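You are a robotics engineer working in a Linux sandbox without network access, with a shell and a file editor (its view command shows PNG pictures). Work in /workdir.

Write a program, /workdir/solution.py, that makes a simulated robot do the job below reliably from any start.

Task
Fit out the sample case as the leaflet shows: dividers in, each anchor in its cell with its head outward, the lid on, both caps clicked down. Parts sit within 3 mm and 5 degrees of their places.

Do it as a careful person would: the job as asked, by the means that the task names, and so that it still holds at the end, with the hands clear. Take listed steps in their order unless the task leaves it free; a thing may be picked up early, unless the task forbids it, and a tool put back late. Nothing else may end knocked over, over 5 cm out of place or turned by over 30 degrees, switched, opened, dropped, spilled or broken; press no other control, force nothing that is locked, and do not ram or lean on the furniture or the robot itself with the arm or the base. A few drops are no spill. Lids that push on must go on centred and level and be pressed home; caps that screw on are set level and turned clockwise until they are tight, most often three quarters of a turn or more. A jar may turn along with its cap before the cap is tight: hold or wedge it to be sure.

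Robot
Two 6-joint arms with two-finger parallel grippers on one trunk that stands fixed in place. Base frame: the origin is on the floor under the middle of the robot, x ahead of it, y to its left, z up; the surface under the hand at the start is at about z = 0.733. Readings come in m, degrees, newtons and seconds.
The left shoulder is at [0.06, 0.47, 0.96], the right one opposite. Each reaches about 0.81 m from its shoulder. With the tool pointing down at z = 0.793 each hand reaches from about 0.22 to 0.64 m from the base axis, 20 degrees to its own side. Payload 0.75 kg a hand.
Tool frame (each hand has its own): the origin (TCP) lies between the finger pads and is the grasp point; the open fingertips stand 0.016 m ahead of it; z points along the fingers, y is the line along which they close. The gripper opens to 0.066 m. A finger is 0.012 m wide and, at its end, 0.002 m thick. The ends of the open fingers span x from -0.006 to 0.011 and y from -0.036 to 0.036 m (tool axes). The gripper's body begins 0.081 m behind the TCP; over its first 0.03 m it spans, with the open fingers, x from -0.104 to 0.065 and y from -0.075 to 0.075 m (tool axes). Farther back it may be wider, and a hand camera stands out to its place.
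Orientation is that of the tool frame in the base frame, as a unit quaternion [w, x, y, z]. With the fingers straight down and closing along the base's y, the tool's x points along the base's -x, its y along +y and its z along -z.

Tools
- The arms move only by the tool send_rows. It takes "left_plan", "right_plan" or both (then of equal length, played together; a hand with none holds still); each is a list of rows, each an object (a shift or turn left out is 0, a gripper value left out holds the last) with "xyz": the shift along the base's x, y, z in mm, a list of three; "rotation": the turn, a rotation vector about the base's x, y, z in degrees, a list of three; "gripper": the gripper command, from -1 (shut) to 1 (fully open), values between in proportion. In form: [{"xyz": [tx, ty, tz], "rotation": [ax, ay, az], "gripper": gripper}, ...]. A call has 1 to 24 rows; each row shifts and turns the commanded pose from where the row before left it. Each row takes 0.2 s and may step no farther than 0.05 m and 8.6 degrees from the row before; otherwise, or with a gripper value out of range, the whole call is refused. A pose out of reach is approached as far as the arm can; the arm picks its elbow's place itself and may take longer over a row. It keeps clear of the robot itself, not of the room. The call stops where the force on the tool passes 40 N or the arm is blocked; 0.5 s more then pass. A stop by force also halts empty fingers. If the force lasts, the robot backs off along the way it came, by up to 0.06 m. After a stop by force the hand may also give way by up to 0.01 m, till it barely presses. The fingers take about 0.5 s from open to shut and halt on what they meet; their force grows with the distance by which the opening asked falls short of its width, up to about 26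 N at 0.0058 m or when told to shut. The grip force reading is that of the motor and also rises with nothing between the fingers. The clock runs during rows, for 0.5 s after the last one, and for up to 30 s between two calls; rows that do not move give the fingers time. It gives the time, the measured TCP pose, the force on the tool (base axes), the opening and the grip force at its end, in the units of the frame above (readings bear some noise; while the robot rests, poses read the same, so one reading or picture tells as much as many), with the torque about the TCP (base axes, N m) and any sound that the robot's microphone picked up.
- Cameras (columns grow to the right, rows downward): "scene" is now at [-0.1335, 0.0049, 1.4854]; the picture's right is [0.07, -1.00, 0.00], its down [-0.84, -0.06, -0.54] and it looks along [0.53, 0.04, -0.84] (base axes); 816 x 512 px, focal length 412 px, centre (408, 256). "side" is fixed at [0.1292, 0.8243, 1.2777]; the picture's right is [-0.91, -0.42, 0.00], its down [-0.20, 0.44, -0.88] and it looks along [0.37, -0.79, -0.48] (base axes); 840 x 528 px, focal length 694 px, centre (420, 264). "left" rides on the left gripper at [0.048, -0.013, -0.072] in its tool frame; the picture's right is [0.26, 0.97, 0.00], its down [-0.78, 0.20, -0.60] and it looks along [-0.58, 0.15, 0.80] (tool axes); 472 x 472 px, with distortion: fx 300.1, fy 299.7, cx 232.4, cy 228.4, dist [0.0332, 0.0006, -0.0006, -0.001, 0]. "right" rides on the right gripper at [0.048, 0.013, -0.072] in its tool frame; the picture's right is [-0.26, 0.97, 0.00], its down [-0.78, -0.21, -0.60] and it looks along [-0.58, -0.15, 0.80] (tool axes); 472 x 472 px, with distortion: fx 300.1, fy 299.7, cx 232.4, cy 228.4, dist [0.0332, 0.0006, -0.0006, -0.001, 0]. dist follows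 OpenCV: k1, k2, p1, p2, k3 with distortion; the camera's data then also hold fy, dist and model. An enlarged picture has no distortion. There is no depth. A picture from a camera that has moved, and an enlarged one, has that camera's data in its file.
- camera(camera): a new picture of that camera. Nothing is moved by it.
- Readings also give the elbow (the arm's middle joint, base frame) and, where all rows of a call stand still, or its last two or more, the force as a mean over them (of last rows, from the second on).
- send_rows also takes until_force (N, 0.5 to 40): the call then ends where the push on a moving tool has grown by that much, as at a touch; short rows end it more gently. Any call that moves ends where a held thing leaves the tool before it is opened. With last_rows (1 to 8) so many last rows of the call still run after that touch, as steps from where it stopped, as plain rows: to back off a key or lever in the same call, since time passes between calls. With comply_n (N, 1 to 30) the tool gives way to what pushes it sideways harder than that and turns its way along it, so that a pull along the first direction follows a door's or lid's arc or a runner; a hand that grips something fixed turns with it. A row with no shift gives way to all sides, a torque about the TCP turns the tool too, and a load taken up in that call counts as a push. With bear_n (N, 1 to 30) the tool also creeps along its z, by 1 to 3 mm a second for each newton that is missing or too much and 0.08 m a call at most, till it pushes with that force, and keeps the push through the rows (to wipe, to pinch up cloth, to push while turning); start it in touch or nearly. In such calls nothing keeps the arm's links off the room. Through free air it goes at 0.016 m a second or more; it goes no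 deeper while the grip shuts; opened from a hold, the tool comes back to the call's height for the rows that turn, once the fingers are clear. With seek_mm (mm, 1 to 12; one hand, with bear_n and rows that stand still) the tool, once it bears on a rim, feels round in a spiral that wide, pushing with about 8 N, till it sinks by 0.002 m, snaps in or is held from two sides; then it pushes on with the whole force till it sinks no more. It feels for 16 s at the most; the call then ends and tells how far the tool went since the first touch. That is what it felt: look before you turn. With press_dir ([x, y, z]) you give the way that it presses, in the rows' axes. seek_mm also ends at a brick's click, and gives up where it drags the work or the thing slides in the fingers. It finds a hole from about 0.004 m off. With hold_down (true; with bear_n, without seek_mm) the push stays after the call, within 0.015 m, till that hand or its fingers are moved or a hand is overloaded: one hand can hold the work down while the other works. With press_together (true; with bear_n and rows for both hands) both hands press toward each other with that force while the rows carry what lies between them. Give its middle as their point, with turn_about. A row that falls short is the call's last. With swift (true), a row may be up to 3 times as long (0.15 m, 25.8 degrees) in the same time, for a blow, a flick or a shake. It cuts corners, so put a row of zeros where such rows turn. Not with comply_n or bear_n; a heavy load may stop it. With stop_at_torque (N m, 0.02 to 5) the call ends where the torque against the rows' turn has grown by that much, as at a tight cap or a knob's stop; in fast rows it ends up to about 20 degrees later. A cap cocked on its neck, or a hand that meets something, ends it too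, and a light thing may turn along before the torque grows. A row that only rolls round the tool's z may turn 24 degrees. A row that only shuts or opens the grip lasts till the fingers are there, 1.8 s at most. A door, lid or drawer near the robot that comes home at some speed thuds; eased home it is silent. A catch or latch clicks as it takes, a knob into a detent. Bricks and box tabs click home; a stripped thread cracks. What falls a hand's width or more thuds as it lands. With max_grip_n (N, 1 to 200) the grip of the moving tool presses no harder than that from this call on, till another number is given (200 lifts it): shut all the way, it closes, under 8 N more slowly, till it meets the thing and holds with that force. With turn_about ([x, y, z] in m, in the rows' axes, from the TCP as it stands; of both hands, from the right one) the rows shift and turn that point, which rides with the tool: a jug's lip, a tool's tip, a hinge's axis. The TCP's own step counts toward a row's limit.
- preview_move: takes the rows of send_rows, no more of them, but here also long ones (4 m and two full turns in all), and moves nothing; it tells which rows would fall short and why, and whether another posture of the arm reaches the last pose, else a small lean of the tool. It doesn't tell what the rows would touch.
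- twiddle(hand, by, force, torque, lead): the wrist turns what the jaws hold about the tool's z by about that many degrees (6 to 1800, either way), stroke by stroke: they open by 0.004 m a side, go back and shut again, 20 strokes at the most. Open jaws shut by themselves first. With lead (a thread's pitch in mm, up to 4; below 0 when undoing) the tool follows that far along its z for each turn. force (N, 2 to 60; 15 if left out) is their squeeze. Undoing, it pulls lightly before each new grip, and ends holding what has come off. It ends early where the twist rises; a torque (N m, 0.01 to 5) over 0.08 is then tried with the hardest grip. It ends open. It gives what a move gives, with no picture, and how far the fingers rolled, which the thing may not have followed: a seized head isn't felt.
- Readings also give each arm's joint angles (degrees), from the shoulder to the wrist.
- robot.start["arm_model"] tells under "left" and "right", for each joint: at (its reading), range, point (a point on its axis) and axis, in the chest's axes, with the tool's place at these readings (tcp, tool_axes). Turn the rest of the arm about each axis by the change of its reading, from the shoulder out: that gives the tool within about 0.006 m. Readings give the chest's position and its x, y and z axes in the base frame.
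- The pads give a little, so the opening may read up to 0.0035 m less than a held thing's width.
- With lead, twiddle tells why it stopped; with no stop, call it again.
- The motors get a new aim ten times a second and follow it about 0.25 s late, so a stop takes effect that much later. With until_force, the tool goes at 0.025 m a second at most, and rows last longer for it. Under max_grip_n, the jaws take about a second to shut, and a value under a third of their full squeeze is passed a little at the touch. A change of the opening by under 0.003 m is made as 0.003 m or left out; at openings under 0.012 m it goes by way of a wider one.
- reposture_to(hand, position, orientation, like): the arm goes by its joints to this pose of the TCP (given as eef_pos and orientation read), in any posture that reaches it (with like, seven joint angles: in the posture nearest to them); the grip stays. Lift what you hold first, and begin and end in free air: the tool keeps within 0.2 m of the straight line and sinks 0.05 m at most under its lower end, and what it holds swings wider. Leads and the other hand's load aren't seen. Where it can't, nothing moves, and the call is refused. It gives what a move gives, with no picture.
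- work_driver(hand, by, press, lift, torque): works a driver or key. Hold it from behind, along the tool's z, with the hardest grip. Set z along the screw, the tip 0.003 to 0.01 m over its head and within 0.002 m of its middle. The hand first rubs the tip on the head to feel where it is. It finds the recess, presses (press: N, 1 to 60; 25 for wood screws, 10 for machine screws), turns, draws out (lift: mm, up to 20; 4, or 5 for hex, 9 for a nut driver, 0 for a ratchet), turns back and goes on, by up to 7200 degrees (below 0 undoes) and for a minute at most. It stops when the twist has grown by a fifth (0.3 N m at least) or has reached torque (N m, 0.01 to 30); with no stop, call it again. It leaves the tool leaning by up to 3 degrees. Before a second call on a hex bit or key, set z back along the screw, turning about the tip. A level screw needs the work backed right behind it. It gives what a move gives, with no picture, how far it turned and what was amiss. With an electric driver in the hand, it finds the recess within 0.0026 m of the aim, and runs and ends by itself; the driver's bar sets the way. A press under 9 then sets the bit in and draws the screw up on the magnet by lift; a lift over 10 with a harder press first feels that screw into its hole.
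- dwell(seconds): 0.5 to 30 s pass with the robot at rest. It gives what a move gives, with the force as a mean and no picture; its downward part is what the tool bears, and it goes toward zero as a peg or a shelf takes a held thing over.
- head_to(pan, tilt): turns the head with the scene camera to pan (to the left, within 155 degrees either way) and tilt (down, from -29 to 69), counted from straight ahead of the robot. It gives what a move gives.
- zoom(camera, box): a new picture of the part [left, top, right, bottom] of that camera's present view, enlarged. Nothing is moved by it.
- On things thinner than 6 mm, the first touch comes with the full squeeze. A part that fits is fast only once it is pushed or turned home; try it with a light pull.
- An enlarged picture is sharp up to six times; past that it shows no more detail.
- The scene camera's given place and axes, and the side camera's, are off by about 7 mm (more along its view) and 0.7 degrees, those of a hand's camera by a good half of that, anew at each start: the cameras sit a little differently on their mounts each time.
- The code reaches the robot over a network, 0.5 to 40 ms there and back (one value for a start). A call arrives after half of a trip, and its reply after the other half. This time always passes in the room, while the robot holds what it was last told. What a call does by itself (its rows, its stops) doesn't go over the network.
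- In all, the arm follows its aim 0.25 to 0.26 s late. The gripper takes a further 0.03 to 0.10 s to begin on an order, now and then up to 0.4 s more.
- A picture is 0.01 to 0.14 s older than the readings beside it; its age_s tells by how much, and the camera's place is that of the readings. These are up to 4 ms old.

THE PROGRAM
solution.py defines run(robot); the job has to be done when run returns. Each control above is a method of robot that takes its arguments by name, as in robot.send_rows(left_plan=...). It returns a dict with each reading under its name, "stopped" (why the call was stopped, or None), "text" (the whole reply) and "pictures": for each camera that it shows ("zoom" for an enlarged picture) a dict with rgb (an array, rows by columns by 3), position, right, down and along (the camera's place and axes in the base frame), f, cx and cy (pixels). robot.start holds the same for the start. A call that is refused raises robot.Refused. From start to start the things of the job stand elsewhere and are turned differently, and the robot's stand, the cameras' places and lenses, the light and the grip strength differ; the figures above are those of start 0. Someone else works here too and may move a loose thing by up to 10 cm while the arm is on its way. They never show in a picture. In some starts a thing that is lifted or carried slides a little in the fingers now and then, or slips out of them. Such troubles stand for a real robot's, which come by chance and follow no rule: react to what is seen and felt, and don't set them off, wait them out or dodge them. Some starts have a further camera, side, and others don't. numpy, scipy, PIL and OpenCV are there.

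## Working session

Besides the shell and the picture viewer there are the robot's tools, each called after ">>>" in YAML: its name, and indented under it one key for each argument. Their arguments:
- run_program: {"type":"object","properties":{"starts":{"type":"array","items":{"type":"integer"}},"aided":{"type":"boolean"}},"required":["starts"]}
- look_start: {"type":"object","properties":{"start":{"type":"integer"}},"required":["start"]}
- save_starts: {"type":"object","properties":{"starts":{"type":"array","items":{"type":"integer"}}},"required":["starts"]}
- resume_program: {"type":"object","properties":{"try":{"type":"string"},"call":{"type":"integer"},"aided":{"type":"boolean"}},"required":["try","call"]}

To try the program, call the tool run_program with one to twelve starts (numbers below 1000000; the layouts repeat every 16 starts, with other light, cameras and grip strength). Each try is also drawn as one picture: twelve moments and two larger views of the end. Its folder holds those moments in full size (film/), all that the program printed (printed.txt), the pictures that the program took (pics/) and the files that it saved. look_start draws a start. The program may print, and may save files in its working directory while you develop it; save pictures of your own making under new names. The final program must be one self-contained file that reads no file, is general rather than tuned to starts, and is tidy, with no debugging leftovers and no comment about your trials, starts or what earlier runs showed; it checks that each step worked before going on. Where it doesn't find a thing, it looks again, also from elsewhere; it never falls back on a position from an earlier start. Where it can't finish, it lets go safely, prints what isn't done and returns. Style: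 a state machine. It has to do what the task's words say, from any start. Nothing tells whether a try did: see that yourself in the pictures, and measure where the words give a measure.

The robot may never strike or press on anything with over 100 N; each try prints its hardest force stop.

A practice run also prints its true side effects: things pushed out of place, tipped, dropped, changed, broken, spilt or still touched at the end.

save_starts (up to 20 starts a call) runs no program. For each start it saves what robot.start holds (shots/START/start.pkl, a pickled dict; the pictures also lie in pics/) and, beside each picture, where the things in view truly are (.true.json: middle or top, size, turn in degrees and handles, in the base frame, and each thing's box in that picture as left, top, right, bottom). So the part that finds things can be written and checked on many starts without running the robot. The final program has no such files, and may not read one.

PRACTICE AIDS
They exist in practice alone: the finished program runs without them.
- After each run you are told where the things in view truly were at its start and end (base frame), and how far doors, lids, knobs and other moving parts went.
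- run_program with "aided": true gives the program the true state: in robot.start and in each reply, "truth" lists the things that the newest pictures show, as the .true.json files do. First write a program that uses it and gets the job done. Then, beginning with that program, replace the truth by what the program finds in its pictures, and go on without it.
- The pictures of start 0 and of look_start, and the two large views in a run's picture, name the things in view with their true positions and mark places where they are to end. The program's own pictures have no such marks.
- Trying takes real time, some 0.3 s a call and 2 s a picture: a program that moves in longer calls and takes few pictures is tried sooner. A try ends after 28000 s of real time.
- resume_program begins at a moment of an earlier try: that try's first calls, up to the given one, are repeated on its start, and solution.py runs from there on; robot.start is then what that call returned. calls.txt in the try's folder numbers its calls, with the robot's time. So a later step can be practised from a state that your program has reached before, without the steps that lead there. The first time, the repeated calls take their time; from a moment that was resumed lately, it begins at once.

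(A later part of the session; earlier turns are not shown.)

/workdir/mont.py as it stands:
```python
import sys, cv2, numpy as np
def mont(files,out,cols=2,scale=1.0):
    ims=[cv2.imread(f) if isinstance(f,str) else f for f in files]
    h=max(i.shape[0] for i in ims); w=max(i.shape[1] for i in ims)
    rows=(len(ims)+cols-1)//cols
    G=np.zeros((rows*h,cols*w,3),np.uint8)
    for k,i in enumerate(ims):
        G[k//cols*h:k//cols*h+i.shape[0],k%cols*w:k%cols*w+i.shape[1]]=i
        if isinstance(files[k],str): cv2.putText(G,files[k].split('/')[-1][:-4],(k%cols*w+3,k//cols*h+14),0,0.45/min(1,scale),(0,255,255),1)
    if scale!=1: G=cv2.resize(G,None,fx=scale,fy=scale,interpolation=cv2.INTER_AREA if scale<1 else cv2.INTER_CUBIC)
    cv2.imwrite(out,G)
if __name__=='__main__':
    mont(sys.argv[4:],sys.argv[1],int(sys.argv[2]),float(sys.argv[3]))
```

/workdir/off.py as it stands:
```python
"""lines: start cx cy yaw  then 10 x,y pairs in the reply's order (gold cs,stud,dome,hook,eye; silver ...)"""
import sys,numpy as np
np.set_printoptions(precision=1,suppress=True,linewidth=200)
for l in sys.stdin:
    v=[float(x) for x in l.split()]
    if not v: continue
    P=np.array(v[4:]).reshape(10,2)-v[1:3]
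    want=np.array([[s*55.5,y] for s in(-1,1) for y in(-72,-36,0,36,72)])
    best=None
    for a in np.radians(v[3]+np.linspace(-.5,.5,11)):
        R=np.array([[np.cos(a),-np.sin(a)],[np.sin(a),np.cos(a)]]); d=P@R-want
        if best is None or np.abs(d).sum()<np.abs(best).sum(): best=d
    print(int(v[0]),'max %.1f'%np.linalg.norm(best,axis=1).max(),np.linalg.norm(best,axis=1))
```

>>> run_program:
  starts: [352,353,354,355,356,357,358,359,360,361,362,363]

```text
start 352: the program ran to its end; ended at 1685 s after 1194 calls; force stops 0; side effects: none; picture: runs/076_start352/film.png
truly, at the start (base frame, m): wooden sample case middle [0.49, -0.068, 0.753], turned -92.0 degrees; red cross divider middle [0.301, -0.331, 0.752], turned -108.0 degrees; white long divider middle [0.326, -0.339, 0.752], turned -108.0 degrees; white long divider middle [0.35, -0.347, 0.752], turned -108.0 degrees; white long divider middle [0.375, -0.355, 0.752], turned -108.0 degrees; white long divider middle [0.4, -0.363, 0.752], turned -108.0 degrees; gold countersunk anchor middle [0.51, 0.314, 0.738], turned 81.0 degrees; gold stud anchor middle [0.335, 0.171, 0.738], turned 117.0 degrees; gold dome anchor middle [0.705, 0.206, 0.738], turned -52.0 degrees; gold hook anchor middle [0.431, 0.142, 0.739], turned 107.0 degrees; gold eye anchor middle [0.298, 0.288, 0.739], turned 82.0 degrees; silver countersunk anchor middle [0.401, 0.326, 0.738], turned -91.0 degrees; silver stud anchor middle [0.6, 0.149, 0.738], turned 95.0 degrees; silver dome anchor middle [0.299, 0.05, 0.738], turned -111.0 degrees; silver hook anchor middle [0.503, 0.166, 0.739], turned -87.0 degrees; silver eye anchor middle [0.45, 0.301, 0.739], turned 87.0 degrees
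truly, at the end (base frame, m): wooden sample case middle [0.352, 0.042, 0.753], turned -91.0 degrees; red cross divider middle [0.352, 0.041, 0.749], turned -1.0 degrees; white long divider middle [0.298, 0.043, 0.749], turned -91.0 degrees; white long divider middle [0.333, 0.042, 0.749], turned -91.0 degrees; white long divider middle [0.37, 0.041, 0.749], turned -91.0 degrees; white long divider middle [0.406, 0.04, 0.749], turned -91.0 degrees; gold countersunk anchor middle [0.282, 0.099, 0.744], turned 140.0 degrees; gold stud anchor middle [0.316, 0.098, 0.745], turned 18.0 degrees; gold dome anchor middle [0.354, 0.098, 0.744], turned 1.0 degrees; gold hook anchor middle [0.389, 0.096, 0.745], turned -1.0 degrees; gold eye anchor middle [0.424, 0.096, 0.746], turned 88.0 degrees; silver countersunk anchor middle [0.278, -0.012, 0.744], turned -92.0 degrees; silver stud anchor middle [0.314, -0.013, 0.745], turned -7.0 degrees; silver dome anchor middle [0.351, -0.013, 0.745], turned -107.0 degrees; silver hook anchor middle [0.386, -0.014, 0.745], turned 178.0 degrees; silver eye anchor middle [0.42, -0.017, 0.746], turned -26.0 degrees
Setback: the second cap is not where it was.
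The case is fitted out and closed.

start 353: the program ran to its end; ended at 1789 s after 1288 calls; force stops 0; side effects: none; picture: runs/076_start353/film.png
truly, at the start (base frame, m): wooden sample case middle [0.553, 0.057, 0.749], turned -91.0 degrees; red cross divider middle [0.339, -0.237, 0.748], turned -105.0 degrees; white long divider middle [0.365, -0.244, 0.748], turned -105.0 degrees; white long divider middle [0.39, -0.251, 0.748], turned -105.0 degrees; white long divider middle [0.415, -0.258, 0.748], turned -105.0 degrees; white long divider middle [0.44, -0.264, 0.748], turned -105.0 degrees; gold countersunk anchor middle [0.544, 0.451, 0.734], turned 94.0 degrees; gold stud anchor middle [0.404, 0.188, 0.734], turned 90.0 degrees; gold dome anchor middle [0.692, 0.425, 0.734], turned -109.0 degrees; gold hook anchor middle [0.481, 0.267, 0.735], turned 96.0 degrees; gold eye anchor middle [0.342, 0.422, 0.735], turned 122.0 degrees; silver countersunk anchor middle [0.422, 0.405, 0.734], turned -94.0 degrees; silver stud anchor middle [0.638, 0.288, 0.734], turned 106.0 degrees; silver dome anchor middle [0.341, 0.236, 0.734], turned -73.0 degrees; silver hook anchor middle [0.572, 0.309, 0.735], turned -93.0 degrees; silver eye anchor middle [0.486, 0.453, 0.735], turned 106.0 degrees
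truly, at the end (base frame, m): wooden sample case middle [0.344, 0.029, 0.749], turned -89.0 degrees; red cross divider middle [0.344, 0.029, 0.745], turned -179.0 degrees; white long divider middle [0.289, 0.028, 0.745], turned -89.0 degrees; white long divider middle [0.326, 0.029, 0.745], turned -89.0 degrees; white long divider middle [0.362, 0.029, 0.745], turned -89.0 degrees; white long divider middle [0.398, 0.03, 0.745], turned -89.0 degrees; gold countersunk anchor middle [0.272, 0.084, 0.74], turned 135.0 degrees; gold stud anchor middle [0.307, 0.083, 0.74], turned 91.0 degrees; gold dome anchor middle [0.343, 0.083, 0.741], turned 8.0 degrees; gold hook anchor middle [0.379, 0.084, 0.741], turned 1.0 degrees; gold eye anchor middle [0.415, 0.085, 0.742], turned 121.0 degrees; silver countersunk anchor middle [0.273, -0.028, 0.74], turned -89.0 degrees; silver stud anchor middle [0.309, -0.027, 0.74], turned -5.0 degrees; silver dome anchor middle [0.345, -0.026, 0.741], turned -109.0 degrees; silver hook anchor middle [0.381, -0.026, 0.741], turned -179.0 degrees; silver eye anchor middle [0.415, -0.025, 0.742], turned -55.0 degrees
Setback: the second cap is not where it was.
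Setback: the gold hook anchor has rolled on.
Setback: the silver hook anchor has rolled on.
The case is fitted out and closed.

start 354: the program ran to its end; ended at 1689 s after 1192 calls; force stops 0; side effects: none; picture: runs/076_start354/film.png
truly, at the start (base frame, m): wooden sample case middle [0.572, -0.122, 0.746], turned 11.0 degrees; red cross divider middle [0.324, -0.388, 0.745], turned -104.0 degrees; white long divider middle [0.349, -0.394, 0.745], turned -104.0 degrees; white long divider middle [0.374, -0.4, 0.745], turned -104.0 degrees; white long divider middle [0.4, -0.407, 0.745], turned -104.0 degrees; white long divider middle [0.425, -0.413, 0.745], turned -104.0 degrees; gold countersunk anchor middle [0.71, 0.149, 0.731], turned 82.0 degrees; gold stud anchor middle [0.467, 0.099, 0.731], turned 77.0 degrees; gold dome anchor middle [0.622, 0.296, 0.731], turned -80.0 degrees; gold hook anchor middle [0.537, 0.13, 0.732], turned 73.0 degrees; gold eye anchor middle [0.38, 0.29, 0.732], turned 79.0 degrees; silver countersunk anchor middle [0.476, 0.295, 0.731], turned -95.0 degrees; silver stud anchor middle [0.651, 0.12, 0.731], turned 91.0 degrees; silver dome anchor middle [0.394, 0.144, 0.731], turned -107.0 degrees; silver hook anchor middle [0.602, 0.132, 0.732], turned -97.0 degrees; silver eye anchor middle [0.53, 0.279, 0.732], turned 68.0 degrees
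truly, at the end (base frame, m): wooden sample case middle [0.374, 0.041, 0.746], turned 90.0 degrees; red cross divider middle [0.374, 0.041, 0.742], turned 0.0 degrees; white long divider middle [0.319, 0.041, 0.742], turned -90.0 degrees; white long divider middle [0.356, 0.041, 0.742], turned -90.0 degrees; white long divider middle [0.392, 0.041, 0.742], turned -90.0 degrees; white long divider middle [0.428, 0.041, 0.742], turned -90.0 degrees; gold countersunk anchor middle [0.445, -0.013, 0.737], turned -5.0 degrees; gold stud anchor middle [0.41, -0.015, 0.737], turned -90.0 degrees; gold dome anchor middle [0.374, -0.013, 0.738], turned -137.0 degrees; gold hook anchor middle [0.338, -0.014, 0.738], turned 180.0 degrees; gold eye anchor middle [0.302, -0.014, 0.738], turned -89.0 degrees; silver countersunk anchor middle [0.446, 0.096, 0.737], turned 155.0 degrees; silver stud anchor middle [0.409, 0.097, 0.738], turned 173.0 degrees; silver dome anchor middle [0.372, 0.097, 0.738], turned 86.0 degrees; silver hook anchor middle [0.338, 0.096, 0.738], turned 0.0 degrees; silver eye anchor middle [0.3, 0.096, 0.739], turned 25.0 degrees
The case is fitted out and closed.

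start 355: the program ran to its end; ended at 1525 s after 1077 calls; force stops 0; side effects: none; picture: runs/076_start355/film.png
truly, at the start (base frame, m): wooden sample case middle [0.529, -0.036, 0.758], turned -91.0 degrees; red cross divider middle [0.327, -0.387, 0.756], turned -67.0 degrees; white long divider middle [0.351, -0.377, 0.756], turned -67.0 degrees; white long divider middle [0.375, -0.366, 0.756], turned -67.0 degrees; white long divider middle [0.399, -0.356, 0.756], turned -67.0 degrees; white long divider middle [0.423, -0.346, 0.756], turned -67.0 degrees; gold countersunk anchor middle [0.501, 0.344, 0.742], turned 91.0 degrees; gold stud anchor middle [0.378, 0.142, 0.743], turned 68.0 degrees; gold dome anchor middle [0.646, 0.213, 0.743], turned -100.0 degrees; gold hook anchor middle [0.442, 0.227, 0.744], turned 95.0 degrees; gold eye anchor middle [0.323, 0.352, 0.744], turned 92.0 degrees; silver countersunk anchor middle [0.374, 0.327, 0.742], turned -79.0 degrees; silver stud anchor middle [0.59, 0.207, 0.743], turned 94.0 degrees; silver dome anchor middle [0.297, 0.166, 0.743], turned -90.0 degrees; silver hook anchor middle [0.529, 0.227, 0.744], turned -76.0 degrees; silver eye anchor middle [0.433, 0.346, 0.744], turned 102.0 degrees
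truly, at the end (base frame, m): wooden sample case middle [0.349, 0.025, 0.758], turned -91.0 degrees; red cross divider middle [0.349, 0.026, 0.753], turned -1.0 degrees; white long divider middle [0.295, 0.026, 0.753], turned -91.0 degrees; white long divider middle [0.331, 0.026, 0.753], turned -91.0 degrees; white long divider middle [0.367, 0.025, 0.753], turned -91.0 degrees; white long divider middle [0.403, 0.025, 0.753], turned -91.0 degrees; gold countersunk anchor middle [0.278, 0.081, 0.749], turned 103.0 degrees; gold stud anchor middle [0.315, 0.082, 0.749], turned 89.0 degrees; gold dome anchor middle [0.351, 0.08, 0.749], turned 9.0 degrees; gold hook anchor middle [0.386, 0.08, 0.75], turned 0.0 degrees; gold eye anchor middle [0.422, 0.08, 0.75], turned 112.0 degrees; silver countersunk anchor middle [0.277, -0.029, 0.749], turned -91.0 degrees; silver stud anchor middle [0.312, -0.029, 0.749], turned -54.0 degrees; silver dome anchor middle [0.349, -0.03, 0.749], turned -113.0 degrees; silver hook anchor middle [0.385, -0.031, 0.75], turned 179.0 degrees; silver eye anchor middle [0.421, -0.031, 0.75], turned -105.0 degrees
The case is fitted out and closed.

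start 356: the program ran to its end; ended at 1821 s after 1258 calls; force stops 0; side effects: none; picture: runs/076_start356/film.png
truly, at the start (base frame, m): wooden sample case middle [0.548, -0.027, 0.754], turned 100.0 degrees; red cross divider middle [0.389, -0.324, 0.752], turned -96.0 degrees; white long divider middle [0.415, -0.327, 0.752], turned -96.0 degrees; white long divider middle [0.441, -0.33, 0.752], turned -96.0 degrees; white long divider middle [0.467, -0.332, 0.752], turned -96.0 degrees; white long divider middle [0.493, -0.335, 0.752], turned -96.0 degrees; gold countersunk anchor middle [0.573, 0.355, 0.738], turned 80.0 degrees; gold stud anchor middle [0.47, 0.222, 0.739], turned 98.0 degrees; gold dome anchor middle [0.739, 0.365, 0.739], turned -124.0 degrees; gold hook anchor middle [0.523, 0.196, 0.74], turned 90.0 degrees; gold eye anchor middle [0.352, 0.313, 0.74], turned 88.0 degrees; silver countersunk anchor middle [0.448, 0.385, 0.738], turned -98.0 degrees; silver stud anchor middle [0.666, 0.197, 0.739], turned 95.0 degrees; silver dome anchor middle [0.377, 0.14, 0.739], turned -85.0 degrees; silver hook anchor middle [0.588, 0.203, 0.74], turned -103.0 degrees; silver eye anchor middle [0.5, 0.374, 0.74], turned 90.0 degrees
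truly, at the end (base frame, m): wooden sample case middle [0.374, 0.031, 0.754], turned 90.0 degrees; red cross divider middle [0.373, 0.031, 0.749], turned -179.0 degrees; white long divider middle [0.32, 0.03, 0.749], turned -90.0 degrees; white long divider middle [0.356, 0.03, 0.749], turned -90.0 degrees; white long divider middle [0.391, 0.031, 0.749], turned -90.0 degrees; white long divider middle [0.428, 0.031, 0.749], turned -90.0 degrees; gold countersunk anchor middle [0.446, -0.023, 0.745], turned -89.0 degrees; gold stud anchor middle [0.409, -0.024, 0.745], turned -111.0 degrees; gold dome anchor middle [0.375, -0.025, 0.745], turned -172.0 degrees; gold hook anchor middle [0.338, -0.025, 0.746], turned -180.0 degrees; gold eye anchor middle [0.302, -0.025, 0.746], turned -58.0 degrees; silver countersunk anchor middle [0.444, 0.087, 0.745], turned 91.0 degrees; silver stud anchor middle [0.408, 0.086, 0.745], turned 173.0 degrees; silver dome anchor middle [0.373, 0.086, 0.745], turned 97.0 degrees; silver hook anchor middle [0.337, 0.086, 0.746], turned 1.0 degrees; silver eye anchor middle [0.301, 0.086, 0.746], turned 62.0 degrees
Setback: the first cap is not where it was.
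The case is fitted out and closed.

start 357: the program ran to its end; ended at 1592 s after 1185 calls; force stops 0; side effects: none; picture: runs/076_start357/film.png
truly, at the start (base frame, m): wooden sample case middle [0.495, 0.01, 0.758], turned -89.0 degrees; red cross divider middle [0.309, -0.305, 0.757], turned -87.0 degrees; white long divider middle [0.335, -0.304, 0.757], turned -87.0 degrees; white long divider middle [0.361, -0.303, 0.757], turned -87.0 degrees; white long divider middle [0.387, -0.301, 0.757], turned -87.0 degrees; white long divider middle [0.413, -0.3, 0.757], turned -87.0 degrees; gold countersunk anchor middle [0.537, 0.35, 0.743], turned 99.0 degrees; gold stud anchor middle [0.402, 0.216, 0.743], turned 81.0 degrees; gold dome anchor middle [0.587, 0.365, 0.743], turned -90.0 degrees; gold hook anchor middle [0.475, 0.229, 0.744], turned 89.0 degrees; gold eye anchor middle [0.33, 0.405, 0.744], turned 89.0 degrees; silver countersunk anchor middle [0.419, 0.413, 0.743], turned -92.0 degrees; silver stud anchor middle [0.581, 0.219, 0.743], turned 98.0 degrees; silver dome anchor middle [0.347, 0.147, 0.743], turned -87.0 degrees; silver hook anchor middle [0.527, 0.234, 0.744], turned -90.0 degrees; silver eye anchor middle [0.47, 0.364, 0.744], turned 87.0 degrees
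truly, at the end (base frame, m): wooden sample case middle [0.355, 0.039, 0.758], turned -90.0 degrees; red cross divider middle [0.355, 0.039, 0.754], turned 0.0 degrees; white long divider middle [0.3, 0.039, 0.754], turned -90.0 degrees; white long divider middle [0.337, 0.038, 0.754], turned -90.0 degrees; white long divider middle [0.372, 0.039, 0.754], turned -90.0 degrees; white long divider middle [0.409, 0.039, 0.754], turned -90.0 degrees; gold countersunk anchor middle [0.283, 0.095, 0.749], turned 89.0 degrees; gold stud anchor middle [0.318, 0.093, 0.75], turned 91.0 degrees; gold dome anchor middle [0.355, 0.093, 0.75], turned 113.0 degrees; gold hook anchor middle [0.39, 0.095, 0.75], turned 0.0 degrees; gold eye anchor middle [0.427, 0.095, 0.751], turned 112.0 degrees; silver countersunk anchor middle [0.282, -0.017, 0.749], turned -43.0 degrees; silver stud anchor middle [0.318, -0.017, 0.75], turned -6.0 degrees; silver dome anchor middle [0.355, -0.017, 0.75], turned -91.0 degrees; silver hook anchor middle [0.391, -0.017, 0.75], turned 180.0 degrees; silver eye anchor middle [0.426, -0.017, 0.751], turned -89.0 degrees
The case is fitted out and closed.

start 358: the program ran to its end; ended at 1503 s after 1040 calls; force stops 0; side effects: none; picture: runs/076_start358/film.png
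truly, at the start (base frame, m): wooden sample case middle [0.491, 0.087, 0.765], turned -74.0 degrees; red cross divider middle [0.297, -0.243, 0.763], turned -86.0 degrees; white long divider middle [0.323, -0.241, 0.763], turned -86.0 degrees; white long divider middle [0.349, -0.24, 0.763], turned -86.0 degrees; white long divider middle [0.375, -0.238, 0.763], turned -86.0 degrees; white long divider middle [0.401, -0.236, 0.763], turned -86.0 degrees; gold countersunk anchor middle [0.452, 0.466, 0.749], turned 100.0 degrees; gold stud anchor middle [0.341, 0.303, 0.75], turned 68.0 degrees; gold dome anchor middle [0.58, 0.409, 0.75], turned -83.0 degrees; gold hook anchor middle [0.41, 0.308, 0.751], turned 97.0 degrees; gold eye anchor middle [0.249, 0.415, 0.751], turned 99.0 degrees; silver countersunk anchor middle [0.319, 0.458, 0.749], turned -81.0 degrees; silver stud anchor middle [0.539, 0.311, 0.75], turned 95.0 degrees; silver dome anchor middle [0.267, 0.291, 0.75], turned -87.0 degrees; silver hook anchor middle [0.468, 0.338, 0.751], turned -75.0 degrees; silver eye anchor middle [0.376, 0.43, 0.751], turned 88.0 degrees
truly, at the end (base frame, m): wooden sample case middle [0.343, 0.036, 0.765], turned -95.0 degrees; red cross divider middle [0.343, 0.036, 0.76], turned -5.0 degrees; white long divider middle [0.289, 0.041, 0.76], turned -95.0 degrees; white long divider middle [0.325, 0.038, 0.76], turned -95.0 degrees; white long divider middle [0.361, 0.034, 0.76], turned -95.0 degrees; white long divider middle [0.397, 0.031, 0.76], turned -95.0 degrees; gold countersunk anchor middle [0.277, 0.098, 0.756], turned 149.0 degrees; gold stud anchor middle [0.311, 0.094, 0.756], turned 32.0 degrees; gold dome anchor middle [0.347, 0.091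, 0.757], turned 50.0 degrees; gold hook anchor middle [0.382, 0.088, 0.757], turned -3.0 degrees; gold eye anchor middle [0.419, 0.086, 0.757], turned 86.0 degrees; silver countersunk anchor middle [0.267, -0.014, 0.755], turned -95.0 degrees; silver stud anchor middle [0.303, -0.016, 0.756], turned -95.0 degrees; silver dome anchor middle [0.339, -0.02, 0.757], turned -92.0 degrees; silver hook anchor middle [0.375, -0.022, 0.757], turned 177.0 degrees; silver eye anchor middle [0.41, -0.026, 0.757], turned -96.0 degrees
The case is fitted out and closed.

start 359: the program ran to its end; ended at 1551 s after 1101 calls; force stops 0; side effects: none; picture: runs/076_start359/film.png
truly, at the start (base frame, m): wooden sample case middle [0.551, -0.008, 0.763], turned 84.0 degrees; red cross divider middle [0.251, -0.327, 0.762], turned -100.0 degrees; white long divider middle [0.276, -0.332, 0.762], turned -100.0 degrees; white long divider middle [0.302, -0.337, 0.762], turned -100.0 degrees; white long divider middle [0.327, -0.341, 0.762], turned -100.0 degrees; white long divider middle [0.353, -0.346, 0.762], turned -100.0 degrees; gold countersunk anchor middle [0.556, 0.351, 0.748], turned 73.0 degrees; gold stud anchor middle [0.403, 0.199, 0.748], turned 84.0 degrees; gold dome anchor middle [0.672, 0.346, 0.749], turned -112.0 degrees; gold hook anchor middle [0.458, 0.212, 0.749], turned 86.0 degrees; gold eye anchor middle [0.33, 0.272, 0.749], turned 107.0 degrees; silver countersunk anchor middle [0.434, 0.336, 0.748], turned -113.0 degrees; silver stud anchor middle [0.644, 0.21, 0.748], turned 63.0 degrees; silver dome anchor middle [0.326, 0.153, 0.749], turned -73.0 degrees; silver hook anchor middle [0.568, 0.205, 0.749], turned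 -86.0 degrees; silver eye anchor middle [0.497, 0.359, 0.749], turned 80.0 degrees
truly, at the end (base frame, m): wooden sample case middle [0.35, 0.034, 0.763], turned 95.0 degrees; red cross divider middle [0.35, 0.034, 0.759], turned 5.0 degrees; white long divider middle [0.296, 0.029, 0.759], turned -85.0 degrees; white long divider middle [0.332, 0.032, 0.759], turned -85.0 degrees; white long divider middle [0.368, 0.035, 0.759], turned -85.0 degrees; white long divider middle [0.404, 0.039, 0.759], turned -85.0 degrees; gold countersunk anchor middle [0.427, -0.015, 0.754], turned -128.0 degrees; gold stud anchor middle [0.39, -0.018, 0.755], turned -157.0 degrees; gold dome anchor middle [0.355, -0.02, 0.755], turned -169.0 degrees; gold hook anchor middle [0.32, -0.024, 0.755], turned -175.0 degrees; gold eye anchor middle [0.283, -0.027, 0.756], turned -72.0 degrees; silver countersunk anchor middle [0.417, 0.095, 0.754], turned 95.0 degrees; silver stud anchor middle [0.381, 0.091, 0.755], turned 179.0 degrees; silver dome anchor middle [0.345, 0.089, 0.755], turned 95.0 degrees; silver hook anchor middle [0.309, 0.086, 0.755], turned 5.0 degrees; silver eye anchor middle [0.273, 0.083, 0.756], turned 92.0 degrees
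The case is fitted out and closed.

start 360: the program ran to its end; ended at 1562 s after 1099 calls; force stops 0; side effects: none; picture: runs/076_start360/film.png
truly, at the start (base frame, m): wooden sample case middle [0.515, 0.044, 0.76], turned -102.0 degrees; red cross divider middle [0.281, -0.273, 0.759], turned -92.0 degrees; white long divider middle [0.307, -0.274, 0.759], turned -92.0 degrees; white long divider middle [0.333, -0.275, 0.759], turned -92.0 degrees; white long divider middle [0.359, -0.276, 0.759], turned -92.0 degrees; white long divider middle [0.385, -0.277, 0.759], turned -92.0 degrees; gold countersunk anchor middle [0.483, 0.467, 0.745], turned 77.0 degrees; gold stud anchor middle [0.356, 0.262, 0.745], turned 82.0 degrees; gold dome anchor middle [0.567, 0.452, 0.745], turned -105.0 degrees; gold hook anchor middle [0.406, 0.3, 0.746], turned 89.0 degrees; gold eye anchor middle [0.317, 0.439, 0.746], turned 93.0 degrees; silver countersunk anchor middle [0.374, 0.473, 0.745], turned -86.0 degrees; silver stud anchor middle [0.594, 0.284, 0.745], turned 80.0 degrees; silver dome anchor middle [0.306, 0.299, 0.745], turned -90.0 degrees; silver hook anchor middle [0.501, 0.309, 0.746], turned -74.0 degrees; silver eye anchor middle [0.421, 0.431, 0.746], turned 91.0 degrees
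truly, at the end (base frame, m): wooden sample case middle [0.362, 0.031, 0.76], turned -91.0 degrees; red cross divider middle [0.362, 0.032, 0.756], turned -1.0 degrees; white long divider middle [0.308, 0.033, 0.756], turned -91.0 degrees; white long divider middle [0.344, 0.032, 0.756], turned -91.0 degrees; white long divider middle [0.381, 0.031, 0.756], turned -91.0 degrees; white long divider middle [0.416, 0.031, 0.756], turned -91.0 degrees; gold countersunk anchor middle [0.292, 0.088, 0.751], turned 89.0 degrees; gold stud anchor middle [0.327, 0.088, 0.752], turned 78.0 degrees; gold dome anchor middle [0.364, 0.086, 0.752], turned 124.0 degrees; gold hook anchor middle [0.4, 0.085, 0.752], turned -2.0 degrees; gold eye anchor middle [0.435, 0.084, 0.753], turned 90.0 degrees; silver countersunk anchor middle [0.29, -0.022, 0.751], turned -91.0 degrees; silver stud anchor middle [0.325, -0.023, 0.751], turned -91.0 degrees; silver dome anchor middle [0.362, -0.024, 0.752], turned -81.0 degrees; silver hook anchor middle [0.397, -0.024, 0.752], turned 179.0 degrees; silver eye anchor middle [0.433, -0.026, 0.753], turned -81.0 degrees
The case is fitted out and closed.

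start 361: the program ran to its end; ended at 1504 s after 1097 calls; force stops 1, the hardest at 40 N; side effects: none; picture: runs/076_start361/film.png
truly, at the start (base frame, m): wooden sample case middle [0.464, 0.019, 0.756], turned -87.0 degrees; red cross divider middle [0.295, -0.313, 0.755], turned -91.0 degrees; white long divider middle [0.321, -0.313, 0.755], turned -91.0 degrees; white long divider middle [0.347, -0.314, 0.755], turned -91.0 degrees; white long divider middle [0.373, -0.314, 0.755], turned -91.0 degrees; white long divider middle [0.399, -0.314, 0.755], turned -91.0 degrees; gold countersunk anchor middle [0.588, 0.348, 0.741], turned 99.0 degrees; gold stud anchor middle [0.342, 0.225, 0.741], turned 96.0 degrees; gold dome anchor middle [0.655, 0.364, 0.741], turned -95.0 degrees; gold hook anchor middle [0.416, 0.243, 0.742], turned 97.0 degrees; gold eye anchor middle [0.339, 0.366, 0.742], turned 91.0 degrees; silver countersunk anchor middle [0.229, 0.305, 0.741], turned -90.0 degrees; silver stud anchor middle [0.6, 0.221, 0.741], turned 114.0 degrees; silver dome anchor middle [0.291, 0.202, 0.741], turned -81.0 degrees; silver hook anchor middle [0.472, 0.228, 0.742], turned -85.0 degrees; silver eye anchor middle [0.518, 0.294, 0.742], turned 97.0 degrees
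truly, at the end (base frame, m): wooden sample case middle [0.346, 0.03, 0.756], turned -86.0 degrees; red cross divider middle [0.346, 0.03, 0.752], turned 4.0 degrees; white long divider middle [0.292, 0.027, 0.752], turned -86.0 degrees; white long divider middle [0.328, 0.029, 0.752], turned -86.0 degrees; white long divider middle [0.363, 0.031, 0.752], turned -86.0 degrees; white long divider middle [0.399, 0.034, 0.752], turned -86.0 degrees; gold countersunk anchor middle [0.268, 0.08, 0.747], turned 21.0 degrees; gold stud anchor middle [0.306, 0.082, 0.748], turned 94.0 degrees; gold dome anchor middle [0.342, 0.086, 0.748], turned 10.0 degrees; gold hook anchor middle [0.379, 0.087, 0.748], turned 3.0 degrees; gold eye anchor middle [0.415, 0.09, 0.749], turned 146.0 degrees; silver countersunk anchor middle [0.278, -0.03, 0.747], turned -2.0 degrees; silver stud anchor middle [0.313, -0.027, 0.748], turned -2.0 degrees; silver dome anchor middle [0.349, -0.025, 0.748], turned -86.0 degrees; silver hook anchor middle [0.385, -0.024, 0.748], turned -177.0 degrees; silver eye anchor middle [0.422, -0.02, 0.749], turned -138.0 degrees
Setback: the left arm stopped: stopped in row 2 (left hand): the force on the tool passed its limit at 40 N (the readings are from after the stop); the commanded pose is now the measured one.
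The case is fitted out and closed.

start 362: the program ran to its end; ended at 1815 s after 1286 calls; force stops 0; side effects: none; picture: runs/076_start362/film.png
truly, at the start (base frame, m): wooden sample case middle [0.477, 0.011, 0.759], turned -97.0 degrees; red cross divider middle [0.252, -0.318, 0.757], turned -84.0 degrees; white long divider middle [0.278, -0.315, 0.757], turned -84.0 degrees; white long divider middle [0.304, -0.312, 0.757], turned -84.0 degrees; white long divider middle [0.329, -0.309, 0.757], turned -84.0 degrees; white long divider middle [0.355, -0.307, 0.757], turned -84.0 degrees; gold countersunk anchor middle [0.552, 0.37, 0.743], turned 97.0 degrees; gold stud anchor middle [0.297, 0.148, 0.744], turned 72.0 degrees; gold dome anchor middle [0.696, 0.27, 0.744], turned -76.0 degrees; gold hook anchor middle [0.47, 0.243, 0.745], turned 97.0 degrees; gold eye anchor middle [0.345, 0.419, 0.745], turned 80.0 degrees; silver countersunk anchor middle [0.444, 0.4, 0.743], turned -86.0 degrees; silver stud anchor middle [0.614, 0.208, 0.744], turned 62.0 degrees; silver dome anchor middle [0.332, 0.269, 0.744], turned -99.0 degrees; silver hook anchor middle [0.55, 0.207, 0.745], turned -98.0 degrees; silver eye anchor middle [0.494, 0.37, 0.745], turned 83.0 degrees
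truly, at the end (base frame, m): wooden sample case middle [0.36, 0.034, 0.759], turned -87.0 degrees; red cross divider middle [0.36, 0.034, 0.754], turned 3.0 degrees; white long divider middle [0.306, 0.031, 0.754], turned -87.0 degrees; white long divider middle [0.342, 0.033, 0.754], turned -87.0 degrees; white long divider middle [0.377, 0.035, 0.754], turned -87.0 degrees; white long divider middle [0.413, 0.037, 0.754], turned -87.0 degrees; gold countersunk anchor middle [0.285, 0.085, 0.75], turned 94.0 degrees; gold stud anchor middle [0.321, 0.087, 0.75], turned 94.0 degrees; gold dome anchor middle [0.356, 0.09, 0.75], turned 10.0 degrees; gold hook anchor middle [0.392, 0.091, 0.751], turned 4.0 degrees; gold eye anchor middle [0.427, 0.094, 0.751], turned 92.0 degrees; silver countersunk anchor middle [0.291, -0.027, 0.75], turned -87.0 degrees; silver stud anchor middle [0.327, -0.024, 0.75], turned -3.0 degrees; silver dome anchor middle [0.363, -0.02, 0.75], turned -87.0 degrees; silver hook anchor middle [0.398, -0.019, 0.751], turned -177.0 degrees; silver eye anchor middle [0.437, -0.017, 0.751], turned -149.0 degrees
Setback: the gold hook anchor has rolled on.
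Setback: the lid is not where it was.
The case is fitted out and closed.

start 363: the program ran to its end; ended at 1779 s after 1264 calls; force stops 0; side effects: none; picture: runs/076_start363/film.png
truly, at the start (base frame, m): wooden sample case middle [0.547, -0.031, 0.745], turned -91.0 degrees; red cross divider middle [0.345, -0.312, 0.744], turned -93.0 degrees; white long divider middle [0.371, -0.313, 0.744], turned -93.0 degrees; white long divider middle [0.397, -0.314, 0.744], turned -93.0 degrees; white long divider middle [0.423, -0.315, 0.744], turned -93.0 degrees; white long divider middle [0.449, -0.317, 0.744], turned -93.0 degrees; gold countersunk anchor middle [0.617, 0.301, 0.73], turned 89.0 degrees; gold stud anchor middle [0.479, 0.179, 0.73], turned 88.0 degrees; gold dome anchor middle [0.716, 0.284, 0.731], turned -96.0 degrees; gold hook anchor middle [0.548, 0.181, 0.731], turned 79.0 degrees; gold eye anchor middle [0.395, 0.332, 0.731], turned 88.0 degrees; silver countersunk anchor middle [0.477, 0.316, 0.73], turned -97.0 degrees; silver stud anchor middle [0.66, 0.188, 0.73], turned 97.0 degrees; silver dome anchor middle [0.403, 0.133, 0.731], turned -104.0 degrees; silver hook anchor middle [0.599, 0.173, 0.731], turned -93.0 degrees; silver eye anchor middle [0.553, 0.312, 0.731], turned 103.0 degrees
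truly, at the end (base frame, m): wooden sample case middle [0.381, 0.037, 0.745], turned -91.0 degrees; red cross divider middle [0.381, 0.037, 0.741], turned 179.0 degrees; white long divider middle [0.326, 0.039, 0.741], turned -91.0 degrees; white long divider middle [0.362, 0.038, 0.741], turned -91.0 degrees; white long divider middle [0.398, 0.037, 0.741], turned -91.0 degrees; white long divider middle [0.434, 0.036, 0.741], turned -91.0 degrees; gold countersunk anchor middle [0.31, 0.094, 0.736], turned 117.0 degrees; gold stud anchor middle [0.345, 0.093, 0.737], turned 47.0 degrees; gold dome anchor middle [0.38, 0.096, 0.737], turned 9.0 degrees; gold hook anchor middle [0.417, 0.092, 0.737], turned -1.0 degrees; gold eye anchor middle [0.453, 0.092, 0.738], turned 75.0 degrees; silver countersunk anchor middle [0.308, -0.018, 0.736], turned -91.0 degrees; silver stud anchor middle [0.343, -0.018, 0.737], turned -7.0 degrees; silver dome anchor middle [0.381, -0.019, 0.737], turned -98.0 degrees; silver hook anchor middle [0.416, -0.019, 0.737], turned 179.0 degrees; silver eye anchor middle [0.452, -0.019, 0.738], turned -128.0 degrees
Not done: gold dome anchor (off its place).
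```

```bash
cd /workdir && ./py off.py <<'EOF'
352 352 42 -91 282 99 316 98 354 98 389 96 424 96 278 -12 314 -13 351 -13 386 -14 420 -17
353 344 29 -89 272 84 307 83 343 83 379 84 415 85 273 -28 309 -27 345 -26 381 -26 415 -25
354 374 41 90 445 -13 410 -15 374 -13 338 -14 302 -14 446 96 409 97 372 97 338 96 300 96
355 349 25 -91 278 81 315 82 351 80 386 80 422 80 277 -29 312 -29 349 -30 385 -31 421 -31
356 374 31 90 446 -23 409 -24 375 -25 338 -25 302 -25 444 87 408 86 373 86 337 86 301 86
357 355 39 -90 283 95 318 93 355 93 390 95 427 95 282 -17 318 -17 355 -17 391 -17 426 -17
358 343 36 -95 277 98 311 94 347 91 382 88 419 86 267 -14 303 -16 339 -20 375 -22 410 -26
359 350 34 95 427 -15 390 -18 355 -20 320 -24 283 -27 417 95 381 91 345 89 309 86 273 83
360 362 31 -91 292 88 327 88 364 86 400 85 435 84 290 -22 325 -23 362 -24 397 -24 433 -26
361 346 30 -86 268 80 306 82 342 86 379 87 415 90 278 -30 313 -27 349 -25 385 -24 422 -20
362 360 34 -87 285 85 321 87 356 90 392 91 427 94 291 -27 327 -24 363 -20 398 -19 437 -17
363 381 37 -91 310 94 345 93 380 96 417 92 453 92 308 -18 343 -18 381 -19 416 -19 452 -19
EOF
cat upics.py; ls runs/076_start363 runs/076_start363/film; tail -130 runs/076_start363/calls.txt | cut -c1-150 | grep -v zoom | tail -50
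```

```text
352 max 3.5 [0.8 1.2 1.  0.7 1.1 0.9 0.9 0.5 0.9 3.5]
353 max 2.0 [1.2 0.9 1.5 1.1 0.7 0.3 0.1 0.5 0.1 2. ]
354 max 2.1 [1.8 0.5 1.5 0.5 0.5 0.5 1.1 2.1 0.5 2.1]
355 max 1.6 [0.5 1.6 1.3 0.2 0.6 0.9 1.  0.9 0.8 0.9]
356 max 1.7 [1.  1.5 0.7 0.5 0.5 1.5 1.7 0.7 0.5 0.5]
357 max 1.8 [0.5 1.8 1.5 1.1 0.5 1.1 1.1 0.5 0.5 1.1]
358 max 1.8 [1.8 0.5 0.5 1.3 0.3 0.3 0.6 0.8 0.5 1.1]
359 max 1.4 [0.4 0.7 1.3 1.1 0.6 0.6 1.4 0.3 0.3 0.4]
360 max 1.5 [0.8 0.8 1.  1.1 1.  1.5 0.7 1.3 1.3 0.2]
361 max 2.7 [2.7 1.2 0.7 1.  0.7 0.3 1.  0.7 1.1 0.9]
362 max 1.7 [0.3 0.4 0.9 0.8 1.5 1.3 0.6 1.4 1.3 1.7]
363 max 3.8 [1.  0.5 3.8 0.5 0.5 0.5 1.5 0.7 0.5 0.5]
"""upics.py RUN cols scale call... (runs without log)"""
import sys,glob,subprocess
d='runs/'+sys.argv[1]
Z=[int(l.split()[0]) for l in open(d+'/calls.txt') if 'zoom' in l]
F=sorted([f for f in glob.glob(d+'/pics/*zoom.png')],key=lambda f:int(f.split('/')[-1].split('_')[0]))
assert len(Z)==len(F),(len(Z),len(F))
M=dict(zip(Z,F))
subprocess.run(['./py','mont.py','tmp/m.png',sys.argv[2],sys.argv[3],*[M[int(i)] for i in sys.argv[4:]]])
runs/076_start363:
calls.txt
film
film.png
pics
printed.txt
solution.py

runs/076_start363/film:
00_0s.png
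01_52s.png
02_94s.png
03_170s.png
04_274s.png
05_424s.png
06_588s.png
07_817s.png
08_1007s.png
09_1244s.png
10_1457s.png
11_1779s.png
1150 1598.3 s send_rows
1151 1600.3 s send_rows
1155 1608.7 s send_rows
1156 1609.5 s send_rows
1157 1610.8 s send_rows
1158 1615.2 s send_rows
1162 1624.8 s send_rows
1163 1628.2 s send_rows
1166 1631.5 s send_rows
1167 1632.9 s send_rows
1168 1634.2 s send_rows
1169 1635.6 s send_rows
1172 1637.8 s send_rows
1173 1639.8 s send_rows
1174 1641.6 s send_rows
1175 1646.0 s send_rows
1179 1650.0 s send_rows
1183 1654.2 s send_rows
1187 1659.3 s send_rows
1188 1660.4 s send_rows
1189 1662.4 s send_rows
1193 1671.0 s send_rows
1194 1671.9 s send_rows
1195 1673.3 s send_rows
1196 1678.5 s send_rows
1203 1686.2 s send_rows
1204 1687.5 s send_rows
1208 1693.5 s send_rows
1209 1695.5 s send_rows
1213 1704.0 s send_rows
1214 1705.3 s send_rows
1215 1709.9 s send_rows
1218 1713.3 s send_rows
1221 1715.4 s send_rows
1222 1717.4 s send_rows
1223 1718.9 s send_rows
1224 1720.7 s send_rows
1228 1724.5 s send_rows
1232 1728.6 s send_rows
1236 1733.5 s send_rows
1237 1734.7 s send_rows
1238 1736.6 s send_rows
1242 1741.2 s send_rows
1243 1745.6 s send_rows
1250 1752.7 s send_rows
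1254 1758.0 s send_rows
1255 1760.0 s send_rows
1259 1763.8 s send_rows
1260 1767.7 s send_rows
1264 1779.0 s send_rows
```

```bash
cd /workdir && cat tmp/t82.py; ls runs/076_start363/pics | tail -5; cat runs/076_start363/pics/$(ls runs/076_start363/pics | grep json | tail -1); awk '{printf "%s%s ", $1, ($4=="zoom"?"z":"")}' runs/076_start363/calls.txt | tr ' ' '\n' | tail -420 | head -310 | tr '\n' ' '
```

```text
import pickle,sys,numpy as np
np.set_printoptions(precision=1,suppress=True,linewidth=220)
log=pickle.load(open(f'runs/{sys.argv[1]}/log.pkl','rb')); last={}
for i in range(int(sys.argv[2]),int(sys.argv[3])):
    o=log[i][2]; T={t['name']:t for t in o.get('truth') or []}
    ch=[]
    for n,t in T.items():
        if 'anchor' in n or 'case' in n:
            s=(tuple(np.round(np.array(t['centre'])*1000).astype(int).tolist()),t['yaw'],t.get('tilt'))
            if n in last and last[n]!=s: ch.append((n.replace(' anchor','').replace('wooden sample ',''),)+s)
            last[n]=s
    if log[i][0]=='send_rows':
        side='left' if 'left_plan' in log[i][1] else 'right'
        print(i,side[0],len(log[i][1].get(side+'_plan',[])),np.array(o[side+'_eef_pos'])*1000,o[side+'_force'],o.get('heard'),{k:v for k,v in log[i][1].items() if 'plan' not in k},ch)
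    elif ch: print(i,log[i][0],ch)
997_zoom.png
998_zoom.json
998_zoom.png
999_zoom.json
999_zoom.png
{"position": [0.2654, -0.5589, 1.095], "right": [-0.8433, 0.5374, -0.0009], "down": [0.4199, 0.6601, 0.623], "along": [0.3354, 0.525, -0.7823], "f": 948.1, "cx": -111.4, "cy": -108.5, "age_s": 0.112}845z 846z 847 848z 849z 850 851 852 853z 854z 855 856 857 858 859 860z 861z 862z 863 864z 865z 866z 867z 868z 869z 870 871 872 873 874z 875z 876z 877 878 879 880 881z 882z 883z 884 885 886 887 888z 889z 890z 891 892 893z 894z 895z 896 897 898z 899z 900 901z 902z 903 904 905z 906z 907 908 909 910 911z 912z 913z 914 915z 916z 917z 918z 919z 920z 921 922z 923z 924z 925 926 927 928z 929z 930z 931 932 933z 934z 935z 936 937 938 939z 940z 941z 942 943 944z 945z 946z 947z 948z 949z 950 951 952 953z 954z 955z 956 957z 958z 959z 960 961z 962z 963z 964 965z 966z 967z 968 969 970 971z 972z 973z 974 975 976 977 978z 979z 980z 981z 982z 983z 984 985 986 987z 988z 989z 990 991z 992z 993z 994 995 996z 997z 998z 999 1000 1001 1002z 1003z 1004z 1005z 1006z 1007z 1008 1009z 1010z 1011z 1012 1013z 1014z 1015z 1016 1017 1018z 1019z 1020z 1021 1022 1023 1024 1025z 1026z 1027z 1028 1029 1030 1031z 1032z 1033z 1034z 1035z 1036z 1037 1038 1039z 1040z 1041z 1042 1043z 1044z 1045z 1046 1047 1048z 1049z 1050z 1051 1052 1053 1054z 1055z 1056z 1057 1058 1059 1060z 1061z 1062 1063 1064 1065z 1066z 1067 1068 1069 1070 1071z 1072z 1073z 1074 1075z 1076z 1077z 1078 1079 1080 1081 1082z 1083z 1084z 1085 1086 1087 1088 1089z 1090z 1091z 1092 1093z 1094z 1095z 1096 1097z 1098z 1099z 1100 1101z 1102z 1103z 1104 1105 1106 1107z 1108z 1109z 1110 1111z 1112z 1113z 1114 1115z 1116z 1117z 1118 1119z 1120z 1121z 1122 1123 1124 1125 1126z 1127z 1128z 1129 1130 1131z 1132z 1133z 1134 1135z 1136z 1137z 1138 1139z 1140z 1141z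 1142 1143z 1144z 1145z 1146 1147z 1148z 1149z 1150 1151 1152z 1153z 1154z 
```

```bash
cd /workdir && ./py upics.py 076_start363 4 0.8 869 920 949 983 1007 1036 893 933 953 971 991 1018
```

```text
(no output)
```

View /workdir/tmp/m.png

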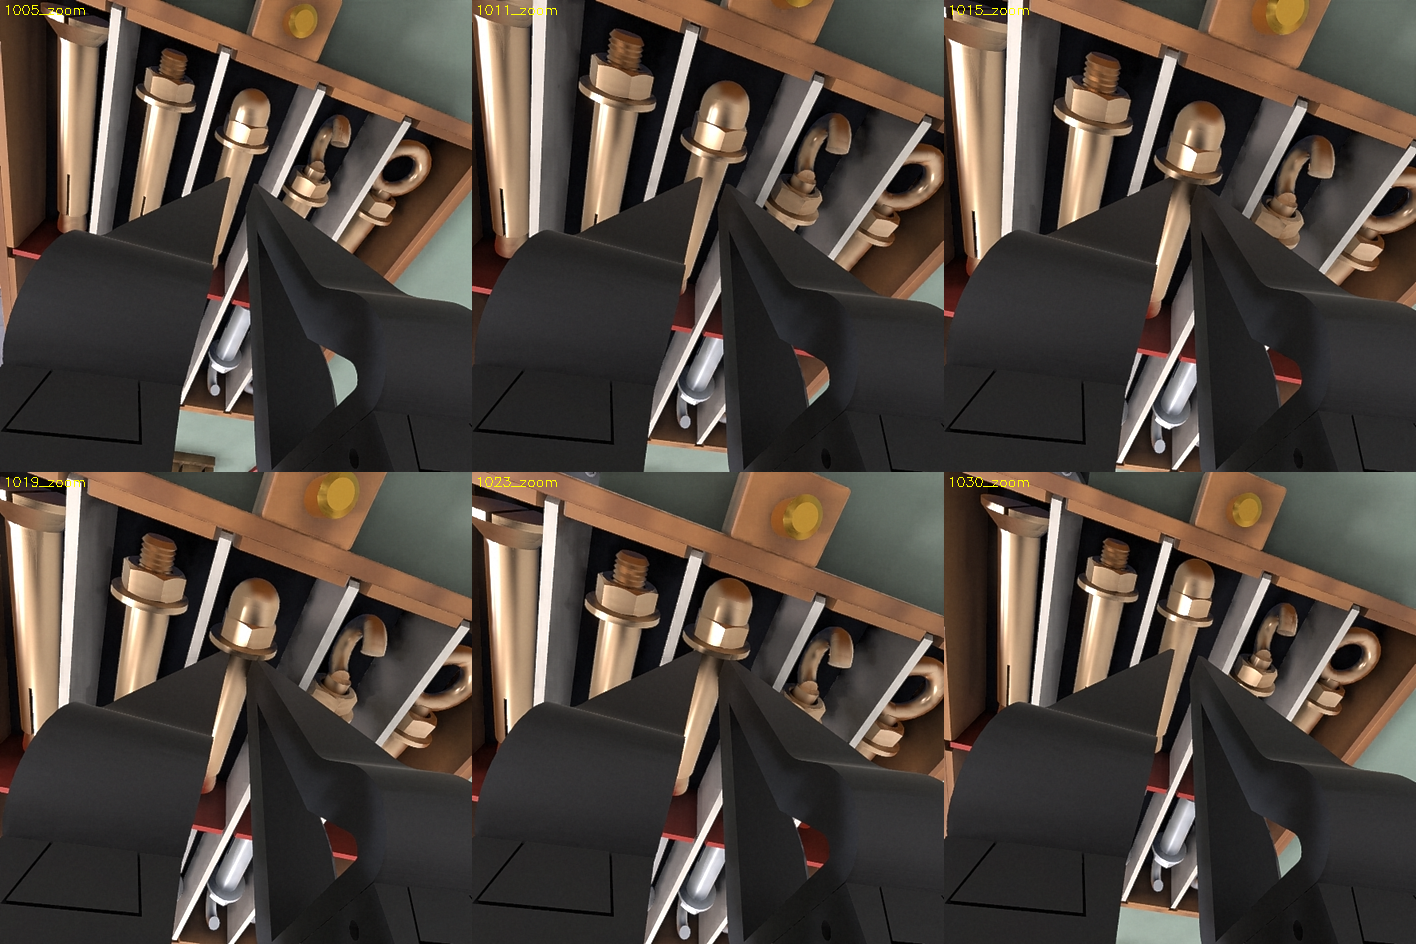

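```bash
cd /workdir && cmp solution.py tmp/final_v2.py && sed -n 945,985p runs/076_start363/calls.txt | tr '\n' ';' && ./py upics.py 076_start363 3 1.0 947 953 957 961 965 971
```

```text
945 1274.6 s zoom;946 1274.8 s zoom;947 1277.4 s zoom;948 1277.4 s zoom;949 1277.6 s zoom;950 1282.3 s send_rows;951 1283.6 s send_rows;952 1285.0 s send_rows;953 1285.0 s zoom;954 1285.0 s zoom;955 1285.2 s zoom;956 1290.6 s send_rows;957 1290.6 s zoom;958 1290.6 s zoom;959 1290.8 s zoom;960 1296.2 s send_rows;961 1296.3 s zoom;962 1296.3 s zoom;963 1296.5 s zoom;964 1302.0 s send_rows;965 1302.1 s zoom;966 1302.1 s zoom;967 1302.3 s zoom;968 1307.9 s send_rows;969 1312.4 s send_rows;970 1314.2 s send_rows;971 1314.2 s zoom;972 1314.2 s zoom;973 1314.4 s zoom;974 1322.0 s send_rows;975 1323.4 s send_rows;976 1328.8 s send_rows;977 1329.7 s send_rows;978 1329.8 s zoom;979 1329.8 s zoom;980 1329.9 s zoom;981 1332.7 s zoom;982 1332.8 s zoom;983 1332.9 s zoom;984 1337.9 s send_rows;985 1339.3 s send_rows;
```

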